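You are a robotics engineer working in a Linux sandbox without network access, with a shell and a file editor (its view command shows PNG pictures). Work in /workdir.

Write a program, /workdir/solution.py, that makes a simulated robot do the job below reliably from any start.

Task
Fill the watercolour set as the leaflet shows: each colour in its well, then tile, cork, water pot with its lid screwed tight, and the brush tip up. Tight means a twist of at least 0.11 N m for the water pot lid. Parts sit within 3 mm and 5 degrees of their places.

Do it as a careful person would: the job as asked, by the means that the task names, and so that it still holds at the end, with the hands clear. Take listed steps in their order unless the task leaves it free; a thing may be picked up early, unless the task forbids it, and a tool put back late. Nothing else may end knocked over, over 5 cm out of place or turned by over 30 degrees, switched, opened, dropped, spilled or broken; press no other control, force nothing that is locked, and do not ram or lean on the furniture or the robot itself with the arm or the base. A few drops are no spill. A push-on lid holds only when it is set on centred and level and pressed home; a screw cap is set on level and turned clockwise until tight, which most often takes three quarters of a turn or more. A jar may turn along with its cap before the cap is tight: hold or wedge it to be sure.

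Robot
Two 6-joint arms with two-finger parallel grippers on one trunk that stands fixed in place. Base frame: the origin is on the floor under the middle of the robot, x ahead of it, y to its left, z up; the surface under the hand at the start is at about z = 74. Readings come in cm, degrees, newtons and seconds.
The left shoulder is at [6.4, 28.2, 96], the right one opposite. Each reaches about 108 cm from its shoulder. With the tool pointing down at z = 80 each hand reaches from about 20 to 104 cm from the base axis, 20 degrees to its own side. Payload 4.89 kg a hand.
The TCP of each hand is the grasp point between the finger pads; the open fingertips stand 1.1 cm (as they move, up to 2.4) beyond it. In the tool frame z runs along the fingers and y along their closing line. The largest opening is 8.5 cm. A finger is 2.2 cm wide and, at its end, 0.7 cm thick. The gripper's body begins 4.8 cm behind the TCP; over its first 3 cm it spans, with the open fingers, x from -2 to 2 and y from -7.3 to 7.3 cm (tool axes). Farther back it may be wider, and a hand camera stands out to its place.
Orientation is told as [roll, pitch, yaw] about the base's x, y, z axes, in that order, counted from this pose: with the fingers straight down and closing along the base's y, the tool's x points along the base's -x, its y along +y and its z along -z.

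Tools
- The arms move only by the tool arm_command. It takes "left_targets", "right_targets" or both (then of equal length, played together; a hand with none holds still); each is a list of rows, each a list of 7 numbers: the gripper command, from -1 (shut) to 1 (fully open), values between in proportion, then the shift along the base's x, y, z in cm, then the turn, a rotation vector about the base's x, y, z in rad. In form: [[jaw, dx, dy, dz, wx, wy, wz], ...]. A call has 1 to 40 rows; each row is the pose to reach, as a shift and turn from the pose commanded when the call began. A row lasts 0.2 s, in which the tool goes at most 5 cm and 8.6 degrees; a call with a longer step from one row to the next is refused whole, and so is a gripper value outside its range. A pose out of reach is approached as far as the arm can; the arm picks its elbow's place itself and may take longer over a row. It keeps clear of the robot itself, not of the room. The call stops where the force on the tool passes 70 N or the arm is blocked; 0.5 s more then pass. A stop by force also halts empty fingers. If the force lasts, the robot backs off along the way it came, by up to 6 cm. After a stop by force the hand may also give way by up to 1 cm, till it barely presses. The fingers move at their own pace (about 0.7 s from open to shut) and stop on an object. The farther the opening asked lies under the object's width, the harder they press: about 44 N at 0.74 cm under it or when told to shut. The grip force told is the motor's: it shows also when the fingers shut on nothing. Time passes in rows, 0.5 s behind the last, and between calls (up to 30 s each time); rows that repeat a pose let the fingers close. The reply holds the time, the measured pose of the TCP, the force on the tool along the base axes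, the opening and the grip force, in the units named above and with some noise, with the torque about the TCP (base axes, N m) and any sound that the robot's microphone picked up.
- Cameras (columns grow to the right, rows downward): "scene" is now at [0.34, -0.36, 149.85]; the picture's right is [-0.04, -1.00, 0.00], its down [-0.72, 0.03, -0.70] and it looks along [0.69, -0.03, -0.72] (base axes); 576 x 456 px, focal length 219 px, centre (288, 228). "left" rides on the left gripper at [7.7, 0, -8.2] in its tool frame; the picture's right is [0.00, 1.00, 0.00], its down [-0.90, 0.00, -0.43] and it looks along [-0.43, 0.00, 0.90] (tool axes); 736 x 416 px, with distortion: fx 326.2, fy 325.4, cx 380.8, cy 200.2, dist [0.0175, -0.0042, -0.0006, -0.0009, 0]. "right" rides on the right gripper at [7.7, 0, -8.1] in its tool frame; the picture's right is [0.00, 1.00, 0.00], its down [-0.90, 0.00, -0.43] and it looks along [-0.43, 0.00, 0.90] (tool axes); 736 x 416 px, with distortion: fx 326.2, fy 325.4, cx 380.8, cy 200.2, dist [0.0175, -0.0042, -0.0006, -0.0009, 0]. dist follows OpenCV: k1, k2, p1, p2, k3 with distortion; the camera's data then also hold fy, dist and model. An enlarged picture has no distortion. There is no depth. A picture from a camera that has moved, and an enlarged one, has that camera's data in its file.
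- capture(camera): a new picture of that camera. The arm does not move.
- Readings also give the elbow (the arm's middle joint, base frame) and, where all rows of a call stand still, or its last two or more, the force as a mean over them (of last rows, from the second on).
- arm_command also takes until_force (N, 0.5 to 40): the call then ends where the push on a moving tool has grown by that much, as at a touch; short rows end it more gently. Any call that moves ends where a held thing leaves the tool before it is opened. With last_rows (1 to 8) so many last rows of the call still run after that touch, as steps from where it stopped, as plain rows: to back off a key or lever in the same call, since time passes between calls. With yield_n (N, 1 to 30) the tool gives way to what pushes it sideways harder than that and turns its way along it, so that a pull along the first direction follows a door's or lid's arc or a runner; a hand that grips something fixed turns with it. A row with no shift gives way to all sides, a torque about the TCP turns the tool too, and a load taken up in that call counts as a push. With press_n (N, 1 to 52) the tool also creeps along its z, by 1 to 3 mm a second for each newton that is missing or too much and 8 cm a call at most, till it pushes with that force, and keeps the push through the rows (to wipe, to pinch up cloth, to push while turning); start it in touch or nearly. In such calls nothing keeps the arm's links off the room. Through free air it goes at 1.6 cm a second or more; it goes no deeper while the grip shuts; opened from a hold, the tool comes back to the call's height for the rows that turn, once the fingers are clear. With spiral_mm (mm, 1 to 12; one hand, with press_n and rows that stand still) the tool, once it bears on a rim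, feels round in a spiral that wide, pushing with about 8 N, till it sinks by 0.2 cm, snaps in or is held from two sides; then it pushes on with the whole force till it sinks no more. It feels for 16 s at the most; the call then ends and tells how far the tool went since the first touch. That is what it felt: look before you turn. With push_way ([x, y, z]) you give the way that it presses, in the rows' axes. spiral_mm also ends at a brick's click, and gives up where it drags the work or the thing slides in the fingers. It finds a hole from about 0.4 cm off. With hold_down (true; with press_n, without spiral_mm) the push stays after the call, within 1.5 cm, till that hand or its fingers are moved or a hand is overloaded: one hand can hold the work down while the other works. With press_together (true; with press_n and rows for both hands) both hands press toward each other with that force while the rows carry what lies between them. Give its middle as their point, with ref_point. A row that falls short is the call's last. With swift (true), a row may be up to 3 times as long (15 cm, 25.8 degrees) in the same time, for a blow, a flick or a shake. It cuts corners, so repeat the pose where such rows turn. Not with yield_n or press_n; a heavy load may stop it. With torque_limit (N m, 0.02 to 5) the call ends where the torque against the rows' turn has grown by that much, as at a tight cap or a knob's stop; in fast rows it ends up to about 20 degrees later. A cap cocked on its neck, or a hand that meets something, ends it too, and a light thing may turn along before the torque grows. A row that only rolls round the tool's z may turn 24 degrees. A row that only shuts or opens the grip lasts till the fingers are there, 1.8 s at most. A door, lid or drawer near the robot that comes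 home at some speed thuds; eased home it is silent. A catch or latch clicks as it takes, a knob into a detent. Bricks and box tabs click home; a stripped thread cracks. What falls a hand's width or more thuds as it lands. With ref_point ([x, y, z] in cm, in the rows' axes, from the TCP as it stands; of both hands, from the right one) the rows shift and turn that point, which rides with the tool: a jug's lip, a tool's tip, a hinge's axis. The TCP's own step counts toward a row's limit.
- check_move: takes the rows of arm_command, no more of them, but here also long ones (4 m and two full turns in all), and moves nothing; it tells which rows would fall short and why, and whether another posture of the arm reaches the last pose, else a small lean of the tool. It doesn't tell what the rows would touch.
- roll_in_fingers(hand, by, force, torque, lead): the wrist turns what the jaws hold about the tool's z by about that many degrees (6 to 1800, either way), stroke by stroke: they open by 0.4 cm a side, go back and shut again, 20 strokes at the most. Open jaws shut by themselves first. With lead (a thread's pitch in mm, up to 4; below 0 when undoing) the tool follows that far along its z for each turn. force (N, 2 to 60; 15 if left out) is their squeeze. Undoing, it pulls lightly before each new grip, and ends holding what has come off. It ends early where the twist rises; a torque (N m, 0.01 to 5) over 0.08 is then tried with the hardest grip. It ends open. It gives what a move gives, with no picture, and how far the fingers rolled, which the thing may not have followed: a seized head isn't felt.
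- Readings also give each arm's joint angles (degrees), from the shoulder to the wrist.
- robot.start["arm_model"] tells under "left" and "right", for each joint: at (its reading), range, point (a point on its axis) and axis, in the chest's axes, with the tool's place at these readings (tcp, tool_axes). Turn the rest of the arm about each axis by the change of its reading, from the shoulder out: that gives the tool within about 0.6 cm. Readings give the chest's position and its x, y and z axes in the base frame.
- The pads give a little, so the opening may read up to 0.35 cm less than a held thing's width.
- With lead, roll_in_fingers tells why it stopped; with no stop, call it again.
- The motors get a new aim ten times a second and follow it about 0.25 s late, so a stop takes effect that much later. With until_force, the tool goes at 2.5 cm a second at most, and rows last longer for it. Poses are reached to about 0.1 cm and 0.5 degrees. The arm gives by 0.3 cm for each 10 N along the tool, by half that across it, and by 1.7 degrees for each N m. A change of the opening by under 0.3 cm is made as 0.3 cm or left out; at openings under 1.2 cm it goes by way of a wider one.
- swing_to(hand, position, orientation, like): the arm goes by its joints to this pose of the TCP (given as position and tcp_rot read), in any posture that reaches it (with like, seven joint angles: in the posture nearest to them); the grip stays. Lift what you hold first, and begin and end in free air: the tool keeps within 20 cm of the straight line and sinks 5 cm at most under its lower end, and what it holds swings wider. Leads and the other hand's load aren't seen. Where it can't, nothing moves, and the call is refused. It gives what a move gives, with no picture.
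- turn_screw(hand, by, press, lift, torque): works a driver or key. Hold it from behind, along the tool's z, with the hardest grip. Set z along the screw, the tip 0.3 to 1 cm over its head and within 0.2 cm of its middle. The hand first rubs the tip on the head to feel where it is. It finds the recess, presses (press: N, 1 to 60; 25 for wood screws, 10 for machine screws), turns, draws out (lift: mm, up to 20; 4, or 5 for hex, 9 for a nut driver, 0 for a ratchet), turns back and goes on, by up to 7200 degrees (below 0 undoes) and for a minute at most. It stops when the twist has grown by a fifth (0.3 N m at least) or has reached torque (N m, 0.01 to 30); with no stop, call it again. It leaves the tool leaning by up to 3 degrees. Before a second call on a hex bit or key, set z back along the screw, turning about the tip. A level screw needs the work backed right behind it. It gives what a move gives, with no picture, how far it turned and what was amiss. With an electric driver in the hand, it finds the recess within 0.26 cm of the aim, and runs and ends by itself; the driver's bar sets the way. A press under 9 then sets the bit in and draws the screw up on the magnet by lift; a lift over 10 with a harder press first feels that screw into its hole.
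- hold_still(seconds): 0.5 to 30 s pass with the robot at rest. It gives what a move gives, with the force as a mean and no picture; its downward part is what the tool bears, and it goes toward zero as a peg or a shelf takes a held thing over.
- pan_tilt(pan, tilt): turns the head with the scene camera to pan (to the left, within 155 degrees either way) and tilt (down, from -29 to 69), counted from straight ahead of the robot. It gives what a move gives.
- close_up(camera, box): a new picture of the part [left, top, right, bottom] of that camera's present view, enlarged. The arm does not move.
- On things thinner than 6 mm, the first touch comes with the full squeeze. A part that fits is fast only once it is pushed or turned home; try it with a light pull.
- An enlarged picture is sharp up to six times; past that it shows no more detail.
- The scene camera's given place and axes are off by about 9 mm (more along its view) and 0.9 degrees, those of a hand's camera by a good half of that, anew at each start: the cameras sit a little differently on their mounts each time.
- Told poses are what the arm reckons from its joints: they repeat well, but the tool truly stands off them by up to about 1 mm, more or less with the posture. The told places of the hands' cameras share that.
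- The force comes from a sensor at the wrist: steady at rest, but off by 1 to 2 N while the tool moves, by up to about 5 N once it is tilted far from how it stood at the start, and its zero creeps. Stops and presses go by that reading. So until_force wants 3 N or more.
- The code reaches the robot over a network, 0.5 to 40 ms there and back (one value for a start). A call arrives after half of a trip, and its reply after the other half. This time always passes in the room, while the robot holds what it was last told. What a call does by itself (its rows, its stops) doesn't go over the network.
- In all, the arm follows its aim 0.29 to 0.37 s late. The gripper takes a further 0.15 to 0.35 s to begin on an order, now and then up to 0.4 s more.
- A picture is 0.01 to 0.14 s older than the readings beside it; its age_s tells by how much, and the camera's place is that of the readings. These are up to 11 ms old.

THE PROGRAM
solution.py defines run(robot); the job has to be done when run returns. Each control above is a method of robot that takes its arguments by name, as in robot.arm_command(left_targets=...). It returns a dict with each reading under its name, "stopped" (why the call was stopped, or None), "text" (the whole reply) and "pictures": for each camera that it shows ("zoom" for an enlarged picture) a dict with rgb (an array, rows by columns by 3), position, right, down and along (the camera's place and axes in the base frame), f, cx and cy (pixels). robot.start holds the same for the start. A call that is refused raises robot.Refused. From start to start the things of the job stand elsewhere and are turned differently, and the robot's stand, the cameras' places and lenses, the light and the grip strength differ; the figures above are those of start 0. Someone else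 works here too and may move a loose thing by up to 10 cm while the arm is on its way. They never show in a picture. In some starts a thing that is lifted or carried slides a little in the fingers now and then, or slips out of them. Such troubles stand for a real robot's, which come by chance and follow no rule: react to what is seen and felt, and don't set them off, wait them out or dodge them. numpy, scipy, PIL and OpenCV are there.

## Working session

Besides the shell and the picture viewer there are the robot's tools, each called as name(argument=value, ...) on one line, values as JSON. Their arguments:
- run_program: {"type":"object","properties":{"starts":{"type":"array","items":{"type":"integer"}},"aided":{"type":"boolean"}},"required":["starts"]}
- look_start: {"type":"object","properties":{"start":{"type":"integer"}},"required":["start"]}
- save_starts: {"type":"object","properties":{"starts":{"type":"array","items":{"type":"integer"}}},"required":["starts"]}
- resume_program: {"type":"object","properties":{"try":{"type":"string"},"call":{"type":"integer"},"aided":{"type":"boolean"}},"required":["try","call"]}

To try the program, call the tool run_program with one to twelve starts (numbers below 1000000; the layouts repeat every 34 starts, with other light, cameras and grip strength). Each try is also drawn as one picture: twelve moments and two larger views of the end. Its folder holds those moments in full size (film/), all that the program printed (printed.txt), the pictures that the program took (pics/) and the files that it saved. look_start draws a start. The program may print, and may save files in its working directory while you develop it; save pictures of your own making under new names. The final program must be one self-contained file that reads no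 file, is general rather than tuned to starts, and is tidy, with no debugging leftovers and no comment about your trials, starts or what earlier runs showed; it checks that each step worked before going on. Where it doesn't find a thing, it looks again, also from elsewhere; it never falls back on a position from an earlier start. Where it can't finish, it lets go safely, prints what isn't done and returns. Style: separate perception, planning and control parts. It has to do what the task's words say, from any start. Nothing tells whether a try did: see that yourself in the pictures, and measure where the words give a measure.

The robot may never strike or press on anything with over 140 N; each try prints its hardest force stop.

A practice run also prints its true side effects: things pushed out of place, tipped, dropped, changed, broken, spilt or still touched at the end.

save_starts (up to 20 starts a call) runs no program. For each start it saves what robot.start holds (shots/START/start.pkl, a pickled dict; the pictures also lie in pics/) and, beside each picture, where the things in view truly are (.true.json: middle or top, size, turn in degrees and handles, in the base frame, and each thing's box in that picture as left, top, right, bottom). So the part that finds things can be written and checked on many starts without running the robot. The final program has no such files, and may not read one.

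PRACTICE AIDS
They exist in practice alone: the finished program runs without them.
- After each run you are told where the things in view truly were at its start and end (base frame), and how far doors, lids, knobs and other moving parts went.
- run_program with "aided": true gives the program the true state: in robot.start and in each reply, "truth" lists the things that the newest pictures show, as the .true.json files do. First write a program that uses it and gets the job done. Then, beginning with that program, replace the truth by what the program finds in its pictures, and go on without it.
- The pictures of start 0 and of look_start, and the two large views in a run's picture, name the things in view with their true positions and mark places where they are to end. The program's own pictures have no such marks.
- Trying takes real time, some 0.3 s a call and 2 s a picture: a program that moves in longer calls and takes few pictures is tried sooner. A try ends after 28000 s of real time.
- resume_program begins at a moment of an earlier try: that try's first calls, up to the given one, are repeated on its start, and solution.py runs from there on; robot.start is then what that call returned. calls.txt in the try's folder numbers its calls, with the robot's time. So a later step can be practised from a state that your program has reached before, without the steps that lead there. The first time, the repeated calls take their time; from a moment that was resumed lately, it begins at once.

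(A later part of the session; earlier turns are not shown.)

```bash
cd /workdir && cat src/d1_fit.py src/d2_detect.py src/d3_world.py
```

```text
# --------------------------------------------------------------------------------------
# Perception: pictures, and fitting a shape's pose to the edges in them
# --------------------------------------------------------------------------------------

class View:
    """A picture with its camera. `mount` corrects the camera's told pose; `screens` hide what is behind them."""

    def __init__(self, picture, camera, mount, screens=()):
        self.camera, self.screens = camera, list(screens)
        self.focal, self.centre = picture["f"], np.array([picture["cx"], picture["cy"]], float)
        image = np.ascontiguousarray(picture["rgb"])
        if "dist" in picture:
            def matrix(fy):
                return np.array([[self.focal, 0, self.centre[0]], [0, fy, self.centre[1]], [0, 0, 1]])
            image = cv2.undistort(image, matrix(picture["fy"]), np.array(picture["dist"], float), None, matrix(self.focal))
        self.centre -= 0.5
        self.image = image.astype(np.float32) / 255
        self.size = np.array(image.shape[1::-1])
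        self.told = told_pose(picture)
        self.pose = self.told @ mount
        self.blurs = {}

    @property
    def eye(self):
        return self.pose[:3, 3]

    def local(self, points):
        return (np.asarray(points, float) - self.eye) @ self.pose[:3, :3]

    def project(self, points):
        local = self.local(points)
        return self.focal * local[..., :2] / np.maximum(local[..., 2:], 1e-3) + self.centre

    def rays(self, pixels):
        flat = (np.asarray(pixels, float) - self.centre) / self.focal
        return unit(np.concatenate([flat, np.ones_like(flat[..., :1])], axis=-1) @ self.pose[:3, :3].T)

    def at_height(self, pixels, height):
        rays = self.rays(pixels)
        return self.eye + rays * (height - self.eye[2]) / np.minimum(rays[..., 2:], -1e-3)

    def scale(self, point):
        """Pixels per cm at a point."""
        return self.focal / max(self.local(point)[2], 1e-3)

    def inside(self, points, margin=3):
        pixels = self.project(points)
        return np.all((pixels >= margin) & (pixels <= self.size - 1 - margin), axis=-1)

    def blurred(self, sigma):
        if sigma not in self.blurs:
            self.blurs[sigma] = cv2.GaussianBlur(self.image, (0, 0), sigma)
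        return self.blurs[sigma]

    def sample(self, pixels, sigma=0.6):
        flat = np.asarray(pixels, np.float32).reshape(len(pixels), -1, 2)
        values = cv2.remap(self.blurred(sigma), flat, None, cv2.INTER_LINEAR, borderMode=cv2.BORDER_REPLICATE)
        return values.reshape(np.shape(pixels)[:-1] + (3,))

    def edges_of(self, shape, pose, screens=()):
        """The edges of a shape at a pose that this picture can show."""
        edges = shape.edges(carry(inverse(pose), self.eye)).moved(pose)
        return edges.only(self.inside(edges.points)).past(self.eye, self.screens + list(screens))


def told_pose(picture):
    axes = np.column_stack([picture["right"], picture["down"], picture["along"]])
    return pose_of(picture["position"], Rotation.from_matrix(axes).as_matrix())


class Matches:
    """For each edge point, the likeliest edge of the picture within `reach` pixels across it."""

    def __init__(self, view, edges, reach):
        self.view, self.points = view, edges.points
        pixels = view.project(edges.points)
        along = view.project(edges.points + 0.1 * edges.tangents) - pixels
        self.normals = unit(along[:, ::-1] * (1, -1))
        polarity = np.sign(((view.project(edges.points + 0.1 * edges.bright) - pixels) * self.normals).sum(axis=1))
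        stride = 1 if reach < 8 else 2 if reach < 20 else 4
        count = int(np.ceil(reach / stride)) + 2
        offsets = np.arange(-count, count + 1) * stride
        taps = np.linspace(-1, 1, 5)[:, None, None] * along
        grid = pixels[:, None, None] + offsets[:, None, None] * self.normals[:, None, None] + taps.swapaxes(0, 1)[:, None]
        profile = view.sample(grid, 0.6 * stride).mean(axis=2)
        slope = profile[:, 2:] - profile[:, :-2]
        strength = np.linalg.norm(slope, axis=2)
        strength *= slope.sum(axis=2) * polarity[:, None] > -0.4 * strength
        before, peak, after = strength[:, :-2], strength[:, 1:-1], strength[:, 2:]
        contrast = peak / (0.15 + profile[:, 2:-2].mean(axis=2))
        offsets = offsets[2:-2] + stride * np.clip(0.5 * (after - before) / np.maximum(2 * peak - before - after, 1e-9), -1, 1)
        merit = contrast / (contrast + 0.12) * np.exp(-(offsets / reach) ** 2) * (peak >= before) * (peak > after)
        best = np.arange(len(pixels)), merit.argmax(axis=1)
        self.offsets = offsets[best]
        self.weights = np.clip((contrast[best] - 0.02) / 0.08, 0, 1) * (merit[best] > 0)
        self.targets = (pixels * self.normals).sum(axis=1) + self.offsets

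    def linearised(self, points, origin):
        """Pixel errors of the (moved) points, and how they change with a step of the pose."""
        view = self.view
        local = view.local(points)
        errors = self.targets - (view.project(points) * self.normals).sum(axis=1)
        slant = -(self.normals * local[:, :2]).sum(axis=1) / local[:, 2]
        gradient = (np.column_stack([self.normals, slant]) * view.focal / local[:, 2:]) @ view.pose[:3, :3].T
        return errors, np.hstack([gradient, np.cross(points - origin, gradient)])


class Fit:
    """A fitted pose, the share of the shape's edges that the pictures bear out, and how sure the pose is."""

    def __init__(self, pose, support=0.0, information=None, supports=()):
        self.pose, self.support, self.information, self.supports = pose, support, information, list(supports)


def leeway(shift, tilt, spin=None, rise=None, frame=np.eye(3)):
    """Information matrix of a prior belief in a pose, from its spreads (cm, degrees) along a frame's axes."""
    spreads = np.r_[shift, shift, shift if rise is None else rise, np.radians([tilt, tilt, tilt if spin is None else spin])]
    both = np.kron(np.eye(2), frame)
    return both @ np.diag(spreads ** -2.0) @ both.T


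def fit_pose(shape, guess, views, reach=0.5, prior=leeway(2.0, 30.0), screens=()):
    """Refines a pose that is within about `reach` cm, so that the shape's edges lie on those in the views."""
    pose, information = guess, prior
    for stage in (1.0, 0.7, 0.45, 0.25, 0.12, 0.0):
        matches = []
        for view in views:
            edges = view.edges_of(shape, pose, screens)
            if len(edges.points) >= 8:
                pixels = max(2.0, stage * reach * view.scale(edges.points.mean(axis=0)))
                matches.append((Matches(view, edges, pixels), pixels))
        if not matches:
            return Fit(guess)
        back = inverse(pose)
        for tolerance in (0.7, 0.4, 0.3):
            information, pull = prior.copy(), prior @ step_between(pose, guess)
            for match, pixels in matches:
                errors, jacobian = match.linearised(carry(pose @ back, match.points), pose[:3, 3])
                weights = match.weights / (1 + (errors / (tolerance * pixels)) ** 2) ** 2 / (0.5 * pixels) ** 2
                information += jacobian.T @ (jacobian * weights[:, None])
                pull += jacobian.T @ (weights * errors)
            pose = nudged(pose, np.linalg.solve(information, pull))
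    found = [edge_support(view, shape, pose, screens) for view in views]
    supports = [share for share, count in found if count >= 8]
    return Fit(pose, float(np.mean(supports)) if supports else 0.0, information, supports)


def edge_support(view, shape, pose, screens=()):
    """The share of a shape's edge points that lie on an edge of the picture, and their number."""
    edges = view.edges_of(shape, pose, screens)
    if len(edges.points) == 0:
        return 0.0, 0
    tolerance = max(1.0, 0.04 * view.scale(edges.points.mean(axis=0)))
    match = Matches(view, edges, 1.5 * tolerance)
    return float(np.mean(match.weights * (np.abs(match.offsets) < tolerance))), len(edges.points)

# --------------------------------------------------------------------------------------
# Perception: finding things with no guess, naming the paints, calibrating the cameras
# --------------------------------------------------------------------------------------

def plan_view(view, centre, half, resolution):
    """The picture laid onto the level plane through `centre`; rows run along x and columns along y."""
    xs, ys = (centre[axis] + np.arange(-half[axis], half[axis], 1 / resolution) for axis in (0, 1))
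    points = np.stack([*np.meshgrid(xs, ys, indexing="ij"), np.full((len(xs), len(ys)), centre[2])], axis=-1)
    return view.sample(view.project(points)), view.inside(points), points


def find_slab(view, slab, centre, half, headings):
    """The best level pose of a slab whose middle is within `half` of `centre`, by a sweep over places and headings."""
    radius = np.ceil(np.hypot(*slab.size[:2]) / 2) + 4
    image, seen, points = plan_view(view, centre, np.add(half, radius), 5)
    rows, columns = (cv2.Sobel(image, -1, *order) / 8 for order in ((0, 1), (1, 0)))
    energy = (rows ** 2 + columns ** 2).sum(axis=2) + (0.03 * (0.15 + image.mean(axis=2))) ** 2
    field = np.dstack([(rows ** 2 - columns ** 2).sum(axis=2), 2 * (rows * columns).sum(axis=2)]) * (seen / energy)[..., None]
    field = np.ascontiguousarray(cv2.GaussianBlur(field.astype(np.float32), (0, 0), 1.5)[::2, ::2])
    side, peaks = int(5 * radius), []
    for angle in headings:
        pose = pose_of(centre, turn(Z, angle))
        edges = slab.edges(carry(inverse(pose), view.eye)).moved(pose)
        flat = view.eye + (edges.points - view.eye) * ((centre[2] - view.eye[2]) / (edges.points[:, 2:] - view.eye[2]))
        cells = np.clip(np.round((flat - centre + radius)[:, :2] * 2.5).astype(int), 0, side - 1)
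        east, north = edges.tangents[:, 0], edges.tangents[:, 1]
        template = np.zeros((side, side, 2), np.float32)
        np.add.at(template, tuple(cells.T), np.column_stack([north ** 2 - east ** 2, -2 * east * north]))
        _, score, _, (column, row) = cv2.minMaxLoc(cv2.matchTemplate(field, template, cv2.TM_CCORR))
        peaks.append((score, pose_of(points[2 * row, 2 * column] + (radius, radius, 0), pose[:3, :3])))
    peaks.sort(key=lambda peak: -peak[0])
    prior = leeway(1.5, 1.0, spin=4.0, rise=1.0)
    return max((fit_pose(slab, pose, [view], 0.7, prior) for _, pose in peaks[:5]), key=lambda fit: fit.support)


def parallelogram(outline):
    """Centre and side vectors of the parallelogram around an outline, and the share of it that the outline fills."""
    moments = cv2.moments(outline)
    spread = np.array([[moments["mu20"], moments["mu11"]], [moments["mu11"], moments["mu02"]]]) / moments["m00"]
    stretch = np.linalg.cholesky(spread + 0.05 * np.eye(2))
    corners = cv2.boxPoints(cv2.minAreaRect((outline[:, 0] @ np.linalg.inv(stretch).T).astype(np.float32))) @ stretch.T
    sides = np.array([corners[1] - corners[0], corners[3] - corners[0]])
    return corners.mean(axis=0), sides, moments["m00"] / abs(np.linalg.det(sides))


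def even_patches(view, ground):
    """Patches of even colour and of a part's size: (middle pixel, side vectors in pixels, fill, point near the ground)."""
    middle = view.at_height(view.size / 2, TABLE_HEIGHT)
    shrink = min(1.0, 18 / view.scale(middle))
    image = cv2.GaussianBlur(cv2.resize(view.image, None, fx=shrink, fy=shrink, interpolation=cv2.INTER_AREA), (0, 0), 0.7)
    slope = np.sqrt(sum((cv2.Sobel(image, -1, *order) ** 2).sum(axis=2) for order in ((0, 1), (1, 0)))) / 8
    slope /= 0.15 + image.mean(axis=2)
    patches = []
    for level in (0.08, 0.05, 0.03, 0.018, 0.011):
        even = cv2.morphologyEx((slope < level).astype(np.uint8), cv2.MORPH_OPEN, np.ones((3, 3), np.uint8))
        outlines, nesting = cv2.findContours(even, cv2.RETR_CCOMP, cv2.CHAIN_APPROX_SIMPLE)
        for outline, links in zip(outlines, nesting[0] if outlines else ()):
            area = cv2.contourArea(outline)
            if links[3] >= 0 or not 50 < area < 40000 or area < 0.75 * cv2.contourArea(cv2.convexHull(outline)):
                continue
            centre, sides, fill = parallelogram(cv2.convexHull(outline))
            widths = abs(np.linalg.det(sides)) / np.linalg.norm(sides[::-1], axis=1)
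            centre, sides = (centre + 0.5) / shrink - 0.5, sides * (1 + 3.2 / widths)[:, None] / shrink
            point = view.at_height(centre, TABLE_HEIGHT + 2.0)
            near = 1.5 / shrink
            known = any(np.abs(centre - other[0]).max() < near and
                        abs(abs(np.linalg.det(sides) / np.linalg.det(other[1])) - 1) < 0.15 for other in patches)
            if not known and ground(point) is not None:
                patches.append((centre, sides, fill, point))
    return patches


def standing_on_ground(view, shape, pose, ground):
    """The pose slid along the line of sight till the shape rests on the ground."""
    for _ in range(2):
        middle = middle_of(shape, pose)
        floor = ground(middle)
        if floor is None:
            return None
        pose = shifted(pose, view.at_height(view.project(middle), floor + sag_of(shape, pose[:3, :3])) - middle)
    return pose


def poses_for_patch(view, shape, patch, ground):
    """Resting poses of a shape in which one of its faces would show as the patch."""
    centre, sides, fill, point = patch
    ray = view.rays(centre)
    rim = view.rays(centre + np.vstack([sides, -sides]) / 2)
    rim *= np.linalg.norm(point - view.eye) / (rim @ ray)[:, None]
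    spans = rim[:2] - rim[2:]
    for face, order, sign in itertools.product(shape.faces, ((0, 1), (1, 0)), (1, -1)):
        if (fill > 0.9 or order[0]) if face.oval else fill < 0.8:
            continue
        flat = (spans[list(order)] / face.size[:, None]).T
        _, scales, ways = np.linalg.svd(flat)
        if not 0.82 < scales[0] < 1.16 or scales[1] < 0.25 * scales[0]:
            continue
        axes = flat / scales[0] + sign * np.sqrt(1 - (scales[1] / scales[0]) ** 2) * np.outer(ray, ways[1])
        axes[:, 1] *= -np.sign(np.cross(*axes.T) @ ray)
        frame = pose_of(point, np.column_stack([axes, np.cross(*axes.T)]))
        upright = abs(face.frame[2, 2]) > 0.5
        spins = (0, 22, 45, 68) if face.oval and shape is POT else (0,) if upright else (0, 180)
        for spin in spins:
            pose = frame @ pose_of(rotation=turn(Z, spin)) @ inverse(face.frame)
            lying = np.abs(pose[2, :3]).max() > 0.96 and not isinstance(shape, Round) and shape is not CORK
            if pose[2, 2] > 0.79 or lying or (shape is CORK and np.abs(pose[2, :2]).max() > 0.96):
                pose = standing_on_ground(view, shape, pose, ground)
                if pose is not None:
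                    yield pose


def poses_for_brush(view, ground):
    """Lying poses of the brush along long teal patches."""
    red, green, blue = view.blurred(1.0).transpose(2, 0, 1)
    teal = (np.minimum(green, blue) > 1.35 * red + 0.02) & (green > 0.7 * blue)
    teal = cv2.morphologyEx(teal.astype(np.uint8), cv2.MORPH_CLOSE, np.ones((5, 5), np.uint8))
    for outline in cv2.findContours(teal, cv2.RETR_EXTERNAL, cv2.CHAIN_APPROX_NONE)[0]:
        floor = ground(view.at_height(outline[:, 0].mean(axis=0), TABLE_HEIGHT + 2.0))
        if len(outline) < 30 or floor is None:
            continue
        points = view.at_height(outline[:, 0], floor + 1.0)
        centre = points.mean(axis=0)
        way = np.linalg.svd(points - centre, full_matrices=False)[2][0]
        along = (points - centre) @ way
        if 5.5 < np.ptp(along) < 10.5:
            for sign in (1, -1):
                butt = centre + way * (along.max() + along.min()) / 2 - sign * way * BRUSH.profile[2, 0] / 2
                yield pose_of(butt, align(Z, sign * way))


def face_colour(view, face, pose):
    """The colour of a face, or None if the picture doesn't show it."""
    spots = carry(pose, face.spots())
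    spots = Edges(spots, spots, spots).only(view.inside(spots)).past(view.eye, view.screens).points
    if len(spots) < 10 or unit(view.eye - spots[0]) @ (pose @ face.frame)[:3, 2] < 0.2:
        return None
    return np.median(view.sample(view.project(spots), 1.0), axis=0)


def colours_agree(view, shape, pose):
    """Whether the picture shows the shape's own colours at that pose."""
    if shape is BRUSH:
        return True
    for like in likenesses(shape, pose)[:4]:
        for face in shape.faces:
            colour = face_colour(view, face, like)
            if colour is None or (shape is PAN and face is shape.faces[0]):
                continue
            red, green, blue = colour + 0.02
            side = (like @ face.frame)[2, 2] < 0.7
            if shape is LID:
                agrees = blue > 1.25 * red and blue > 1.15 * green
            elif shape is CORK:
                agrees = red > (1.6 if side else 1.9) * blue and red > 1.1 * green
            elif shape is POT:
                agrees = red < (1.3 if side else 1.12) * green and 0.6 * green < blue < 1.3 * green
            else:
                agrees = max(red, green, blue) < (1.9 if side else 1.35) * min(red, green, blue)
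            if not agrees:
                return False
    return True


class Sighting:
    """A shape seen at a pose, and how well the picture bears that out."""

    def __init__(self, shape, fit):
        self.shape, self.pose, self.support = shape, fit.pose, fit.support
        self.middle = middle_of(shape, fit.pose)
        self.score = fit.support + 0.15 * (fit.pose[2, 2] > 0.75 or shape is BRUSH)


def overlap(first, second):
    """Whether two things (with shape and pose) would stand in one another."""
    return any(one.shape.body.moved(one.pose).distance(middle_of(other.shape, other.pose)) < 0.5
               for one, other in ((first, second), (second, first)))


def detect(view, shapes, ground, screens=()):
    """The parts that a picture shows. `ground` gives the height under a point, or None outside the workplace."""
    patches = even_patches(view, ground)
    sightings = []
    for shape in shapes:
        guesses = poses_for_brush(view, ground) if shape is BRUSH else (
            pose for patch in patches for pose in poses_for_patch(view, shape, patch, ground))
        for guess in guesses:
            if not colours_agree(view, shape, guess) or rough_support(view, shape, guess) < 0.55:
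                continue
            fit = fit_pose(shape, guess, [view], 0.35, leeway(0.7, 6.0, spin=10.0, rise=0.3), screens)
            whole = view.inside(shape.body.moved(fit.pose).corners(), margin=-10).all()
            if fit.support > 0.55 and whole and colours_agree(view, shape, fit.pose):
                sightings.append(Sighting(shape, fit))
    kept = []
    for sighting in sorted(sightings, key=lambda sighting: -sighting.score):
        if not any(overlap(sighting, other) for other in kept):
            kept.append(sighting)
    return kept


def rough_support(view, shape, pose):
    """The share of a shape's edge points that have an edge of the picture somewhere near."""
    edges = view.edges_of(shape, pose)
    if len(edges.points) < 20:
        return 0.0
    return Matches(view, edges, max(2.0, 0.3 * view.scale(edges.points[0]))).weights.mean()


def paint_of(view, pose, white=None):
    """A pan's paint colour as a share of white (by default that of its own rim), or None if it doesn't show."""
    colour = face_colour(view, PAN.faces[0], pose)
    if colour is None:
        return None
    if white is None:
        rim = PAN.rim.moved(pose)
        rim = rim.only(view.inside(rim.points)).past(view.eye, view.screens + [PAN.cake.moved(pose)])
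        if len(rim.points) < 10:
            return None
        whites = view.sample(view.project(rim.points))
        order = np.argsort(whites.sum(axis=1))
        white = whites[order[len(order) // 2:]].mean(axis=0)
    return colour / np.maximum(white, 0.05)


def paint_misfits(colour, gain_spread):
    """For each paint, how badly it explains a colour, allowing for the light's strength and for glare."""
    gains = np.exp(np.linspace(-3, 3, 25) * gain_spread)[:, None, None, None]
    glares = np.linspace(0, 0.55, 12)[:, None, None]
    shown = gains * (np.array(list(PAINTS.values())) ** 2.2 + glares ** 2.2) ** (1 / 2.2)
    misfit = (((shown - colour) / 0.05) ** 2).sum(axis=-1)
    misfit += (np.log(gains[..., 0]) / gain_spread) ** 2 + (glares[..., 0] / 0.2) ** 2
    return misfit.min(axis=(0, 1))


def find_clutter(view, board, white):
    """Boxes around big coloured things that lie on the table beside the board, such as a cloth."""
    centre = board[:3, 3] * (1, 1, 0) + Z * (TABLE_HEIGHT + 1.0)
    image, seen, points = plan_view(view, centre, (18, 64), 2)
    image = image / white
    beside = np.abs(carry(inverse(board), points)[..., 1]) > BOARD_SIZE[1] / 2 + 1
    coloured = (image.max(axis=2) > 1.7 * image.min(axis=2) + 0.05) & seen & beside
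    coloured = cv2.morphologyEx(coloured.astype(np.uint8), cv2.MORPH_OPEN, np.ones((9, 9), np.uint8))
    boxes = []
    for outline in cv2.findContours(coloured, cv2.RETR_EXTERNAL, cv2.CHAIN_APPROX_SIMPLE)[0]:
        if cv2.contourArea(outline) > 250:
            border = points[outline[:, 0, 1], outline[:, 0, 0]]
            boxes.append(Box.between(border.min(axis=0) + (2, 2, -1), border.max(axis=0) + (-2, -2, 5)))
    return boxes


def calibrate(views, fits, guess):
    """The holder's pose and each camera's mount, from fits of the holder made with the cameras' told poses."""
    cameras = sorted({view.camera for view in views})
    weights = [np.linalg.cholesky(np.linalg.inv(np.linalg.inv(fit.information) + np.linalg.inv(leeway(0.04, 0.06)))).T
               for fit in fits]
    spreads = [np.repeat([0.9, 0.016] if camera == "scene" else [0.5, 0.009], 3) for camera in cameras]

    def unpack(values):
        mounts = {camera: nudged(np.eye(4), step) for camera, step in zip(cameras, values[4:].reshape(-1, 6))}
        return nudged(guess, np.r_[values[:3], 0, 0, values[3]]), mounts

    def errors(values):
        holder, mounts = unpack(values)
        seen = [weight @ step_between(fit.pose, view.told @ inverse(mounts[view.camera]) @ inverse(view.told) @ holder)
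                for view, fit, weight in zip(views, fits, weights)]
        return np.r_[np.concatenate(seen), values[4:] / np.concatenate(spreads)]

    return unpack(least_squares(errors, np.zeros(4 + 6 * len(cameras)), loss="soft_l1", f_scale=2.0, x_scale="jac").x)

# --------------------------------------------------------------------------------------
# What is known about the workplace
# --------------------------------------------------------------------------------------

class Thing:
    """A part: its shape and pose, the name of its place once it sits there, and what was seen of its paint."""

    def __init__(self, shape, pose):
        self.shape, self.pose = shape, pose
        self.seated_as = None
        self.distant_misfits = np.zeros(len(PAINTS))
        self.close_misfits = []

    def boxes(self):
        return [box.moved(self.pose) for box in self.shape.boxes]

    def misfits(self):
        if self.close_misfits:
            return np.mean(self.close_misfits, axis=0) + 0.2 * np.minimum(self.distant_misfits, 40)
        return 0.5 * np.minimum(self.distant_misfits, 40)


class Workplace:
    """The board with the furniture around it, the holder and the parts."""

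    def __init__(self, board, holder):
        self.board, self.holder = board, holder
        self.things, self.clutter = [], []

    @property
    def table_height(self):
        return self.board[2, 3] - BOARD_SIZE[2]

    def leaflet(self):
        """The leaflet leans back behind the board's far edge."""
        foot = self.board @ pose_of((17.1, 0, -0.35), turn(Y, 30))
        return Box.between((0, -21, -1), (6, 21, 30)).moved(foot)

    def furniture(self):
        drop = -BOARD_SIZE[2]
        table, wall = Box.between((-60, -90, drop - 20), (60, 90, drop)), Box.between((33, -90, drop), (60, 90, 90))
        brush_rest = [Box.between((10.7, y - 0.42, 0), (12.9, y + 0.42, 1.1)) for y in (-1.5, 4.6)]
        return [box.moved(self.board) for box in [table, wall, BOARD.body] + brush_rest] + [self.leaflet()] + self.clutter

    def obstacles(self, without=None):
        boxes = [box for thing in self.things if thing is not without for box in thing.boxes()]
        return self.furniture() + [HOLDER.body.moved(self.holder)] + boxes

    def ground(self, point):
        """The height of the surface under a point, or None where no part can lie."""
        x, y, _ = carry(inverse(self.board), point)
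        if not (-42 < x < 27 and abs(y) < 58) or (x > 17.5 and abs(y) < 21):
            return None
        for slab, pose in ((HOLDER, self.holder), (BOARD, self.board)):
            if np.all(np.abs(carry(inverse(pose), point)[:2]) < slab.body.half[:2]):
                return pose[2, 3]
        return self.table_height

    def seated(self, name):
        return next((thing for thing in self.things if thing.seated_as == name), None)

    def loose(self, shape=None):
        return [thing for thing in self.things if thing.seated_as is None and shape in (None, thing.shape)]

    def seat(self, name):
        """The pose in which a part is to end."""
        if name == "lid":
            return pose_of(carry(self.seated("pot").pose, Z * (POT.size[2] + 0.1)), self.holder[:3, :3])
        return self.holder @ pose_of(np.r_[PLACES[name], -(HOLE_DEPTH if name == "brush" else WELL_DEPTH)])

    def filled_holder(self):
        back = inverse(self.holder)
        return HOLDER.bearing([(thing.shape, back @ thing.pose) for thing in self.things if thing.seated_as])

    def move_holder(self, pose):
        level = pose_of(pose[:3, 3], turn(Z, heading(pose)))
        for thing in self.things:
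            if thing.seated_as:
                thing.pose = level @ inverse(self.holder) @ thing.pose
        self.holder = level

    def named(self, name):
        """The loose thing that is likeliest to be the named part, or None."""
        things = self.loose(SHAPES[name])
        if name not in PAINTS or not things:
            return things[0] if things else None
        wanted = [index for index, colour in enumerate(PAINTS) if not self.seated(colour)]
        misfits = np.array([thing.misfits() for thing in things])
        for row, column in zip(*linear_sum_assignment(misfits[:, wanted])):
            if list(PAINTS)[wanted[column]] == name:
                thing = things[row]
                doubt = misfits[row, wanted[column]] - misfits[row, wanted].min()
                certain = len(things) == len(wanted) and all(other.close_misfits for other in things)
                return thing if not thing.close_misfits or doubt < 8 or certain else None
        return None
```

```bash
cd /workdir && cat src/e_kin.py src/f_plan.py src/g_rig.py
```

```text
# --------------------------------------------------------------------------------------
# Planning
# --------------------------------------------------------------------------------------

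MAX_OPENING = 8.52
RELEASE = 0.7
STAND_OFF = 3.5


class Linkage:
    """Closed-form kinematics of one arm in its elbow-up posture, from the robot's arm model."""

    def __init__(self, start, side):
        model = start["arm_model"][side]
        points = np.array(model["point"]) + start["chest position"]
        axes = np.array(model["axis"])
        tcp = np.array(model["tcp"]) + start["chest position"]
        self.outward = 1.0 if side == "left" else -1.0
        self.base = points[0]
        across = axes[1]

        def in_plane(vector):
            return np.linalg.norm(vector - across * (vector @ across))

        self.upper = in_plane(points[3] - points[1])
        self.fore = in_plane(points[4] - points[3])
        self.wrist_link = abs((points[6] - points[5]) @ axes[5])
        self.hand_link = abs((tcp - points[5]) @ axes[6])
        self.offset = abs((tcp - self.base) @ across)
        self.spin_limit = model["range"][6][1]

    def wrist_frame(self, position, approach):
        """Wrist centre, the arm plane's inward normal and the last but one joint axis."""
        centre = position - self.hand_link * approach
        way = centre[:2] - self.base[:2]
        sine = self.offset / max(np.linalg.norm(way), self.offset)
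        azimuth = np.arctan2(way[1], way[0]) + self.outward * np.arcsin(sine)
        right = np.array([np.sin(azimuth), -np.cos(azimuth), 0.0])
        return centre, self.outward * right, unit(np.cross(right, approach))

    def spin(self, pose):
        """The last joint's angle at a tool pose."""
        _, _, axis = self.wrist_frame(pose[:3, 3], pose[:3, 2])
        return np.degrees(np.arctan2(pose[:3, 1] @ axis, -pose[:3, 0] @ axis))

    def with_spin(self, position, approach, spin):
        _, _, axis = self.wrist_frame(position, approach)
        x_axis = turn(approach, spin) @ -axis
        return pose_of(position, np.column_stack([x_axis, np.cross(approach, x_axis), approach]))

    def slack(self, pose, spare=15):
        """How much farther (cm) the arm could stretch or fold at a tool pose; below 0 if it can't get there."""
        centre, inward, axis = self.wrist_frame(pose[:3, 3], pose[:3, 2])
        span = np.linalg.norm(centre - self.wrist_link * axis - self.offset * inward - self.base)
        if abs(self.spin(pose)) > self.spin_limit - spare or abs(pose[:3, 2] @ inward) > 0.9:
            return -10.0
        return min(self.upper + self.fore - span, span - 20.0)

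    def wrist_spheres(self, pose):
        """Spheres (x, y, z, radius) that cover the wrist's housings and the forearm's end."""
        centre, inward, axis = self.wrist_frame(pose[:3, 3], pose[:3, 2])
        bend = centre - self.wrist_link * axis
        points = [centre, centre - 3 * pose[:3, 2], bend, bend - 3 * axis, bend - self.offset * inward]
        return np.column_stack([points, np.full(len(points), 6.0)])

    def between(self, start, end, share):
        """A pose on the way from start to end, along which the last joint stays inside its range."""
        position, approach = (start[:3, column] + share * (end - start)[:3, column] for column in (3, 2))
        return self.with_spin(position, unit(approach), self.spin(start) + share * (self.spin(end) - self.spin(start)))

    def steps(self, start, end, stride, degrees=8.0):
        """Poses from start (left out) to end, no farther apart than a stride and some degrees."""
        count = max(1, int(abs(self.spin(end) - self.spin(start)) / degrees))
        while True:
            poses = [self.between(start, end, (index + 1) / count) for index in range(count)]
            longest = np.max([gap_between(*pair) for pair in zip([start] + poses, poses)], axis=0)
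            excess = (longest / (stride, degrees)).max()
            if excess <= 1:
                return poses
            count = max(count + 1, int(count * excess))

def fingertip(opening):
    """How far the fingertips stand beyond the TCP; they swing forward as they close."""
    return np.sqrt(5.75 ** 2 - (opening / 2 - 0.57) ** 2) - 3.3


def finger_screens(opening, margin):
    """Boxes in the tool frame that cover the fingers as the cameras see them."""
    tip, half = fingertip(opening), opening / 2
    return [box for sign in (-1, 1) for box in (
        Box.between((-1.25, sign * (half - margin), tip + 0.15), (1.25, sign * (half + 1.55), tip - 4)),
        Box.between((-2.0, sign * (half - 0.3), tip - 3.9), (2.0, sign * (half + 3.5), -9)))]


def hand_spheres(opening):
    """Spheres (x, y, z, radius) in the tool frame that cover the gripper, with room to spare away from the fingers."""
    tip, half = fingertip(opening), opening / 2
    spheres = []
    for sign in (-1, 1):
        for x, back in itertools.product((-1.05, -0.5, 0, 0.5, 1.05), (0, 0.6, 1.3, 2.2, 3.2)):
            thickness = 0.75 if back < 0.5 or abs(x) > 1 else 1.3
            spheres += [(x, sign * half, tip - back, 0.05), (x, sign * (half + thickness), tip - back, 0.05)]
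        knuckle = np.linspace((half + 2.3, tip - 4.6), (5.8 + 0.2 * half, -7 - 0.35 * half), 4)
        spheres += [(x, sign * y, z, 1.2) for x in (-1.1, 1.1) for y, z in knuckle]
        spheres += [(0, sign * 2.3, z, 2.5) for z in (-6.8, -9)] + [(-4.3, sign, z, 2.0) for z in (-9, -11)]
    spheres += [(0, 0, z, 4.4) for z in (-13, -16.5, -20)] + [(8.4, 0, -9.6, 2.6), (5.3, 0, -11, 1.6)]
    return np.array(spheres)


def load_spheres(shape, in_hand):
    """Spheres in the tool frame on the outline of a held part."""
    grid = np.array(list(itertools.product(np.linspace(-1, 1, 3), np.linspace(-1, 1, 3), np.linspace(-1, 1, 5))))
    points = carry(in_hand @ shape.body.pose, grid * shape.body.half)
    return np.column_stack([points, np.zeros(len(points))])


class Obstacles:
    """Many boxes, for quick tests of clearance."""

    def __init__(self, boxes):
        self.centres = np.array([box.pose[:3, 3] for box in boxes])
        self.axes = np.array([box.pose[:3, :3] for box in boxes])
        self.halves = np.array([box.half for box in boxes])

    def clearance(self, spheres):
        excess = np.abs((spheres[None, :, :3] - self.centres[:, None]) @ self.axes) - self.halves[:, None]
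        distance = np.sqrt((np.maximum(excess, 0) ** 2).sum(axis=2)) + np.minimum(excess.max(axis=2), 0)
        return (distance - spheres[:, 3]).min()


class Grip:
    """A way to hold a part: the tool's pose in the part's frame, the width between the pads, and how awkward it is."""

    def __init__(self, tips, closing, approach, width, cost=0.0):
        rotation = np.column_stack([np.cross(closing, approach), closing, approach])
        self.pose = pose_of(tips - approach * fingertip(width), rotation)
        self.width, self.cost = width, cost


def block_grip(shape, closing, approach, floors, slide=0.0):
    """A grip over a part's middle whose fingertips stay above floors, given as (normal, height over that face)."""
    across = np.cross(closing, approach)
    tips = shape.body.pose[:3, 3] + slide * across
    for normal, height in floors:
        level = shape.body.pose[:3, 3] @ normal - np.abs(normal) @ shape.body.half + height + 1.05 * abs(across @ normal)
        tips = tips + normal * (level - tips @ normal)
    return Grip(tips, closing, approach, np.abs(closing) @ shape.size, cost=2 * abs(slide))


def seating_grips(shape):
    """Grips with which a part can be put into its place."""
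    if shape is BRUSH:
        for angle, depth in itertools.product((45, 52, 38), (0.9, 0.4, -0.25)):
            approach = turn(Y, angle) @ -Z
            yield Grip(Z * 3.6 + approach * depth, Y, approach, shape.size[0], cost=3 * (0.9 - depth))
        return
    height = {LID: 0.3, POT: 1.1, CORK: 0.9}.get(shape, WELL_DEPTH + 0.12)
    for closing in (Y, X) if shape.folds == 2 else (Y,):
        for pitch in (0,) if shape is LID else (0, 8, -8, 16, -16):
            if np.abs(closing) @ shape.size < 7:
                grip = block_grip(shape, closing, turn(closing, pitch) @ -Z, [(Z, height)])
                grip.cost = abs(pitch) / 8 + 0.5 * (closing is X)
                yield grip


def moving_grips(shape, up, new_up):
    """Grips for moving a part that lies with one axis up to where it lies with another."""
    if shape is BRUSH:
        yield from seating_grips(shape)
    elif up @ new_up < 0.5:
        closing = np.cross(up, new_up)
        for angle in (45, 38, 52) if np.abs(closing) @ shape.size < 7 else ():
            yield block_grip(shape, closing, turn(closing, angle) @ -up, [(up, 0.25), (new_up, 0.25)])
    else:
        height = max(0.4, np.abs(up) @ shape.size - (2.0 if shape is POT else 0.9))
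        closings = [sign * axis for axis in (X, Y, Z) for sign in (1, -1) if abs(axis @ up) < 0.5]
        for closing, pitch, slide in itertools.product(closings, (0, 12, -12, 24, -24, 36, -36), (0, 0.7, -0.7)):
            if np.abs(closing) @ shape.size < 7 and (closing is closings[0] or shape.folds == 2 or abs(up[2]) < 0.5):
                yield block_grip(shape, closing, turn(closing, pitch) @ -up, [(up, height * np.cos(np.radians(pitch)) ** 2)], slide)


def up_axis(pose):
    """The axis of a part that points upward most."""
    index = np.abs(pose[2, :3]).argmax()
    return np.eye(3)[index] * np.sign(pose[2, index])


class Transfer:
    """One arm's move of a part: the grip, how far the jaws open for it, and where to (None for the part's place)."""

    def __init__(self, side, tool, grip, opening, cost, stop=None):
        self.side, self.tool, self.grip, self.opening, self.cost, self.stop = side, tool, grip, opening, cost, stop


class Planner:
    """Chooses viewpoints, grips, stops on the table and paths."""

    def __init__(self, linkages, cameras, place):
        self.linkages, self.cameras, self.place = linkages, cameras, place

    def clearance(self, side, tool, spheres, obstacles):
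        moved = np.column_stack([carry(tool, spheres[:, :3]), spheres[:, 3]])
        return obstacles.clearance(np.vstack([moved, self.linkages[side].wrist_spheres(tool)]))

    def strain(self, side, tool, openings, obstacles):
        """The cost of working at a tool pose, coming along the tool and leaving upward; infinite if it can't be done."""
        linkage = self.linkages[side]
        backed = tool @ pose_of(-Z * STAND_OFF)
        slack = min(linkage.slack(pose) for pose in (tool, backed, shifted(tool, 6 * Z)))
        if slack < 0.8 or tool[2, 2] > -0.45:
            return np.inf
        clearance = np.inf
        for pose, opening in [(tool, opening) for opening in openings] + [(backed, openings[0])]:
            clearance = min(clearance, self.clearance(side, pose, hand_spheres(opening), obstacles))
            if clearance < 0:
                return np.inf
        return angle_between(tool[:3, 2], -Z) / 12 + abs(linkage.spin(tool)) / 60 + 2 / slack + 4 * max(0, 0.3 - clearance)

    def best_tool(self, side, poses, grip_pose, openings, obstacles):
        """The least strain, with its tool pose, of a grip on any of several poses of a part."""
        tools = [pose @ grip_pose for pose in poses]
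        return min(((self.strain(side, tool, openings, obstacles), tool) for tool in tools), key=lambda pair: pair[0])

    def pickup(self, side, shape, pose, grip, obstacles):
        """The best way for one arm to take a part with a grip, or None."""
        poses = likenesses(shape, pose)
        if shape is BRUSH:
            poses = [like for like in poses if abs((like @ grip.pose)[2, 1]) < 0.55]
        elif up_axis(pose)[2] == 0:
            poses = [pose]
        for room, extra in ((1.8, 0.0), (1.1, 1.0), (0.7, 3.0)):
            opening = min(grip.width + room, MAX_OPENING)
            cost, tool = self.best_tool(side, poses, grip.pose, (opening, grip.width), obstacles)
            if np.isfinite(cost):
                return Transfer(side, tool, grip, opening, cost + extra + grip.cost)
        return None

    def seatings(self, name, obstacles):
        """Each arm and grip with which the named part can be put into its place, with the cost, cheapest first."""
        shape, found = SHAPES[name], []
        seats = likenesses(shape, self.place.seat(name))
        for side, grip in itertools.product(self.linkages, seating_grips(shape)):
            cost, _ = self.best_tool(side, seats, grip.pose, (grip.width + RELEASE,), obstacles)
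            if np.isfinite(cost):
                found.append((cost, side, grip))
        return sorted(found, key=lambda seating: seating[0] + seating[2].cost)

    def direct(self, shape, pose, seatings, obstacles):
        """The cheapest transfer straight from a pose into the place, or None."""
        best = None
        for cost, side, grip in seatings if shape is BRUSH or pose[2, 2] > 0.75 else ():
            if best and cost + grip.cost > best.cost:
                break
            transfer = self.pickup(side, shape, pose, grip, obstacles)
            if transfer:
                transfer.cost += cost
                best = transfer if not best or transfer.cost < best.cost else best
        return best

    def stops(self, shape, up, near, obstacles_above):
        """Poses in which a part can be set down with an axis up on free, flat ground; the nearest first."""
        board, spots = self.place.board, []
        for x, y in itertools.product(np.arange(-34, 11, 4.0), np.arange(-36, 37, 4.0)):
            point = carry(board, (x, y, 0))
            room = np.linalg.norm(shape.size) / 2 + 1.0
            if abs(x + BOARD_SIZE[0] / 2) > room and abs(y) + room < BOARD_SIZE[1] / 2:
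                point[2] = board[2, 3] if x > -BOARD_SIZE[0] / 2 else self.place.table_height
                free = obstacles_above.clearance(np.array([[*point[:2], point[2] + 1.0, room]]))
                if free > 2.0:
                    spots.append((np.linalg.norm(point - near) + 3 * max(0, 6 - free), point))
        for _, point in sorted(spots, key=lambda spot: spot[0])[:60]:
            for angle in (0, 90, 180, 270, 45, 135, 225, 315):
                rotation = turn(Z, heading(board) + angle) @ align(up, Z)
                middle = point + Z * sag_of(shape, rotation)
                yield pose_of(middle - rotation @ shape.body.pose[:3, 3], rotation)

    def ways_up(self, shape, pose):
        """The axes that a part may have up at its next stop, on its way to standing upright."""
        up = up_axis(pose)
        if shape is BRUSH:
            return [X, -X]
        return [Y, -Y] if up[2] < 0 else [Z]

    def transfer(self, thing, name):
        """The next move of a part: into its place if one arm can do that, else to a stop that brings it nearer."""
        obstacles = Obstacles(self.place.obstacles(without=thing))
        seatings = self.seatings(name, obstacles)
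        direct = self.direct(thing.shape, thing.pose, seatings, obstacles)
        if direct or not seatings:
            return direct
        pickups = []
        for up in self.ways_up(thing.shape, thing.pose):
            for side, grip in itertools.product(self.linkages, moving_grips(thing.shape, up_axis(thing.pose), up)):
                pickup = self.pickup(side, thing.shape, thing.pose, grip, obstacles)
                if pickup:
                    pickups.append((pickup, up))
        best = None
        for side in self.linkages:
            own = sorted((pair for pair in pickups if pair[0].side == side), key=lambda pair: pair[0].cost)
            for pickup, up in own[:4]:
                cost, pickup.stop = self.stop_for(thing, name, side, pickup.grip.pose, pickup.grip.width, [up], seatings)
                pickup.cost += cost
                if pickup.stop is not None and (best is None or pickup.cost < best.cost):
                    best = pickup
                if cost < 100:
                    break
        return best

    def stop_for(self, thing, name, side, grip_pose, width, ups, seatings=None):
        """The cost and pose of the best stop for a part held with a grip; one that leads straight on is preferred."""
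        shape = thing.shape
        boxes = self.place.obstacles(without=thing)
        obstacles = Obstacles(boxes)
        standing = Obstacles([box for box in boxes if box.corners()[:, 2].max() > self.place.board[2, 3] + 0.2])
        seatings = self.seatings(name, obstacles) if seatings is None else seatings
        near = (self.place.seat(name)[:3, 3] + thing.pose[:3, 3]) / 2
        options = []
        for up in ups:
            good = 0
            for stop in self.stops(shape, up, near, standing):
                cost = self.strain(side, stop @ grip_pose, (width + 1.2,), obstacles)
                if np.isfinite(cost):
                    onward = self.direct(shape, stop, seatings[:6], obstacles)
                    options.append((cost + (onward.cost if onward else 100) + np.linalg.norm(stop[:3, 3] - near) / 15, stop))
                    good += bool(onward) or (up[2] == 0 and shape is not BRUSH)
                    if good >= 12:
                        break
        return min(options, key=lambda option: option[0], default=(np.inf, None))

    def viewpoint(self, side, target, distance, direction, yaw):
        """The tool pose from which the hand camera sees a target from a direction, clear of the fingers."""
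        camera = self.cameras[side]
        sight = camera[:3, :3] @ unit((0, -0.17, 1))
        rotation = turn(Z, yaw) @ TOOL_DOWN
        rotation = align(rotation @ sight, -direction) @ rotation
        return pose_of(target + distance * direction - rotation @ camera[:3, 3], rotation)

    def viewpoints(self, side, target, distances, leans, yaws):
        """All the viewpoints on a target that an arm can take, each with its direction and its strain."""
        obstacles, spheres = Obstacles(self.place.obstacles()), hand_spheres(MAX_OPENING)
        linkage, found = self.linkages[side], []
        for distance, lean, azimuth, yaw in itertools.product(distances, leans, range(0, 360, 30), yaws):
            direction = turn(Z, azimuth) @ turn(Y, lean) @ Z
            tool = self.viewpoint(side, target, distance, direction, yaw)
            tilt = angle_between(tool[:3, 2], -Z)
            if tilt < 50 and linkage.slack(tool) > 1.5 and self.clearance(side, tool, spheres, obstacles) > 1.5:
                found.append((tool, direction, tilt / 20 + abs(linkage.spin(tool)) / 90 + (distance - distances[0]) / 8))
        return found

    def calibration_views(self, side, count=5):
        """Viewpoints on the holder that differ as much as they can in the hand's orientation."""
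        options = self.viewpoints(side, self.place.holder[:3, 3], (30, 38), (18, 32, 45), (-110, -55, 0, 55, 110))
        chosen = [min(options, key=lambda option: option[2])[0]] if options else []
        while chosen and len(chosen) < count:
            chosen.append(max(options, key=lambda option: min(gap_between(option[0], tool)[1] for tool in chosen)
                              - 10 * option[2])[0])
        return sorted(chosen, key=self.linkages[side].spin)

    def inspection_views(self, side, thing, tool):
        """Two viewpoints on a part from different directions, not far from the tool pose that will take it."""
        middle, yaw = middle_of(thing.shape, thing.pose), heading(tool) - 180
        yaws = (0, -40, 40) if tool[2, 2] > -0.8 else (yaw, (yaw + 180) % 360 / 2 - 90, 0)
        options = self.viewpoints(side, middle, (21, 28), (15, 28, 42), yaws)
        top = thing.pose[:3, 2]
        lying = abs(top[2]) < 0.6 and thing.shape is not BRUSH

        def cost(pair):
            (_, first, first_strain), (_, second, second_strain) = pair
            if lying:
                sight = 12 * max(0, 0.4 - first @ top) + 12 * max(0, 0.4 + second @ top)
            else:
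                sight = sum(max(0, angle_between(way, Z if top[2] < 0.6 else top) - 35) / 10 for way in (first, second))
            return first_strain + second_strain + sight + max(0, 40 - angle_between(first, second)) / 4

        options = sorted(options, key=lambda option: option[2])[:70]
        pair = min(itertools.permutations(options, 2), key=cost, default=())
        return sorted((option[0] for option in pair), key=lambda view: -gap_between(view, tool)[1])

    def path(self, side, start, goal, opening, load=None, without=None):
        """Corner poses from start to goal: up, across at the lowest safe height, and down. None if there is none."""
        linkage, obstacles = self.linkages[side], Obstacles(self.place.obstacles(without))
        spheres = hand_spheres(opening) if load is None else np.vstack([hand_spheres(opening), load])
        far = np.linalg.norm((goal - start)[:2, 3]) > 5

        def raised(pose, level):
            lowest = (carry(pose, spheres[:, :3])[:, 2] - spheres[:, 3]).min()
            return shifted(pose, Z * max(0.0, level - lowest))

        first = self.place.board[2, 3] + (POT.height + 0.8 if far else 1.0)
        for pull, rise in itertools.product((0, 12), (0, 1.2, 2.5, 4, 6, 9, 13, 18)):
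            corners = [raised(start, first + rise), raised(goal, first + rise)]
            if pull:
                halfway = linkage.between(*corners, 0.5)
                inward = unit((linkage.base - halfway[:3, 3]) * (1, 1, 0))
                corners.insert(1, raised(shifted(halfway, pull * inward), first + rise))
            poses = corners[:1] + [pose for leg in zip(corners, corners[1:]) for pose in linkage.steps(*leg, 2.0)]
            if all(linkage.slack(pose, spare=3) > 0.2 and self.clearance(side, pose, spheres, obstacles) > 0.6 for pose in poses):
                return corners + [goal]
        return None

# --------------------------------------------------------------------------------------
# Control: the robot's arms and cameras
# --------------------------------------------------------------------------------------

SIDES = ("right", "left")


class Setback(Exception):
    """A step didn't work as planned; the robot has to look again."""


class Rig:
    """The robot: its latest readings, its calibrated cameras and its moves."""

    def __init__(self, robot):
        self.robot, self.readings = robot, robot.start
        pictures = robot.start["pictures"]
        self.lenses = {camera: {key: value for key, value in picture.items()} for camera, picture in pictures.items()}
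        self.linkages = {side: Linkage(robot.start, side) for side in SIDES}
        self.cameras = {side: inverse(self.tool(side)) @ told_pose(pictures[side]) for side in SIDES}
        self.mounts = {camera: np.eye(4) for camera in pictures}
        self.openings = {side: MAX_OPENING for side in SIDES}
        self.held_width = dict.fromkeys(SIDES)

    def tool(self, side):
        rotation = Rotation.from_euler("xyz", self.readings[side + "_tcp_rot"], degrees=True).as_matrix()
        return pose_of(self.readings[side + "_position"], rotation @ TOOL_DOWN)

    def opening(self, side):
        return self.readings[side + "_grip_width"]

    def force(self, side):
        return np.array(self.readings[side + "_contact_force"])

    def call(self, control, **arguments):
        """Runs a control that gives readings, and tells why it stopped early, if it did."""
        try:
            self.readings = getattr(self.robot, control)(**arguments)
        except self.robot.Refused as refusal:
            raise Setback(f"the robot refused {control}: {refusal}") from refusal
        return self.readings["stopped"]

    def move(self, side, corners, opening=None, stride=4.5, settle=2, **options):
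        """Moves the tool through corner poses; tells why it stopped early, if it did."""
        if opening is not None:
            self.openings[side] = float(np.clip(opening, 0, MAX_OPENING))
        jaw = 2 * self.openings[side] / MAX_OPENING - 1
        origin = self.tool(side)
        poses, last = [], origin
        for corner in corners:
            if max(gap_between(last, corner)) > 1e-3:
                poses += poses[-1:] + self.linkages[side].steps(last, corner, stride)
                last = corner
        poses += [last] * settle
        while poses:
            count = 1
            while count < min(len(poses), 40) and gap_between(origin, poses[count])[1] < 160:
                count += 1
            rows = [[jaw] + step_between(origin, pose).tolist() for pose in poses[:count]]
            stopped = self.call("arm_command", **{side + "_targets": rows}, **options)
            if stopped:
                return stopped
            origin, poses = poses[count - 1], poses[count:]
        return None

    def set_jaws(self, side, opening):
        self.move(side, [], opening, settle=3)

    def screens(self):
        """Boxes around the fingers of both hands."""
        boxes = []
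        for side in SIDES:
            width = self.held_width[side]
            screens = finger_screens(self.opening(side), 0.15) if width is None else finger_screens(width, -0.06)
            boxes += [box.moved(self.tool(side)) for box in screens]
        return boxes

    def view(self, picture, camera):
        return View(picture, camera, self.mounts[camera], self.screens())

    def tool_in(self, view):
        """The tool's pose at the moment of a hand camera's picture."""
        return view.told @ inverse(self.cameras[view.camera])

    def look(self, camera):
        picture = self.robot.capture(camera=camera)["pictures"][camera]
        self.lenses[camera] = picture
        return self.view(picture, camera)

    def frame_of(self, camera, points):
        """The box, in a camera's plain picture, around some points."""
        lens = self.lenses[camera]
        pose = told_pose(lens) if camera == "scene" else self.tool(camera) @ self.cameras[camera]
        local = carry(inverse(pose @ self.mounts[camera]), points)
        pixels = lens["f"] * local[:, :2] / np.maximum(local[:, 2:], 1.0) + (lens["cx"], lens["cy"])
        return pixels.min(axis=0), pixels.max(axis=0)

    def enlarged(self, camera, centre, zoom):
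        size = np.array(self.lenses[camera]["rgb"].shape[1::-1])
        half = np.floor(size / zoom / 2)
        centre = np.round(np.clip(centre, half, size - half))
        box = [int(value) for value in np.r_[centre - half, centre + half]]
        return self.robot.close_up(camera=camera, box=box)["pictures"]["zoom"]

    def look_at(self, camera, box, most=4.0):
        """An enlarged picture that shows a whole box."""
        low, high = self.frame_of(camera, box.corners())
        zoom = np.clip((self.lenses[camera]["rgb"].shape[1::-1] / (high - low)).min(), 1.1, most)
        return self.view(self.enlarged(camera, (low + high) / 2, zoom), camera)

    def panorama(self, corners, focal):
        """One sharp picture of an area, pieced together from enlarged pictures of the head camera."""
        self.look("scene")
        lens = self.lenses["scene"]
        size = np.array(lens["rgb"].shape[1::-1])
        zoom = min(6.0, focal / lens["f"])
        low, high = (np.clip(corner, 0, size) for corner in self.frame_of("scene", corners))
        piece = size / zoom
        counts = np.maximum(np.ceil((high - low) / (piece - 4)), 1).astype(int)
        centres = [np.linspace(low[axis] + piece[axis] / 2 - 1, high[axis] - piece[axis] / 2 + 1, counts[axis]) for axis in (0, 1)]
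        whole = dict(lens, f=lens["f"] * zoom, cx=(lens["cx"] - low[0]) * zoom, cy=(lens["cy"] - low[1]) * zoom)
        whole["rgb"] = np.zeros(tuple(((high - low) * zoom).astype(int)[::-1]) + (3,), np.uint8)
        for centre in itertools.product(*centres):
            part = self.enlarged("scene", np.array(centre), zoom)
            scale = whole["f"] / part["f"]
            shift = [whole[key] - 0.5 - scale * (part[key] - 0.5) for key in ("cx", "cy")]
            matrix = np.column_stack([scale * np.eye(2), shift])
            warped = cv2.warpAffine(part["rgb"], matrix, whole["rgb"].shape[1::-1], flags=cv2.INTER_CUBIC, borderMode=cv2.BORDER_REPLICATE)
            covered = cv2.warpAffine(np.ones(part["rgb"].shape[:2], np.uint8), matrix, whole["rgb"].shape[1::-1], flags=cv2.INTER_NEAREST)
            whole["rgb"][covered > 0] = warped[covered > 0]
        return self.view(whole, "scene")

    def face(self, point):
        """Turns the head toward a point."""
        way = point - told_pose(self.lenses["scene"])[:3, 3]
        pan, tilt = np.degrees([np.arctan2(way[1], way[0]), np.arctan2(-way[2], np.hypot(*way[:2]))])
        self.call("pan_tilt", pan=float(pan), tilt=float(tilt))
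```

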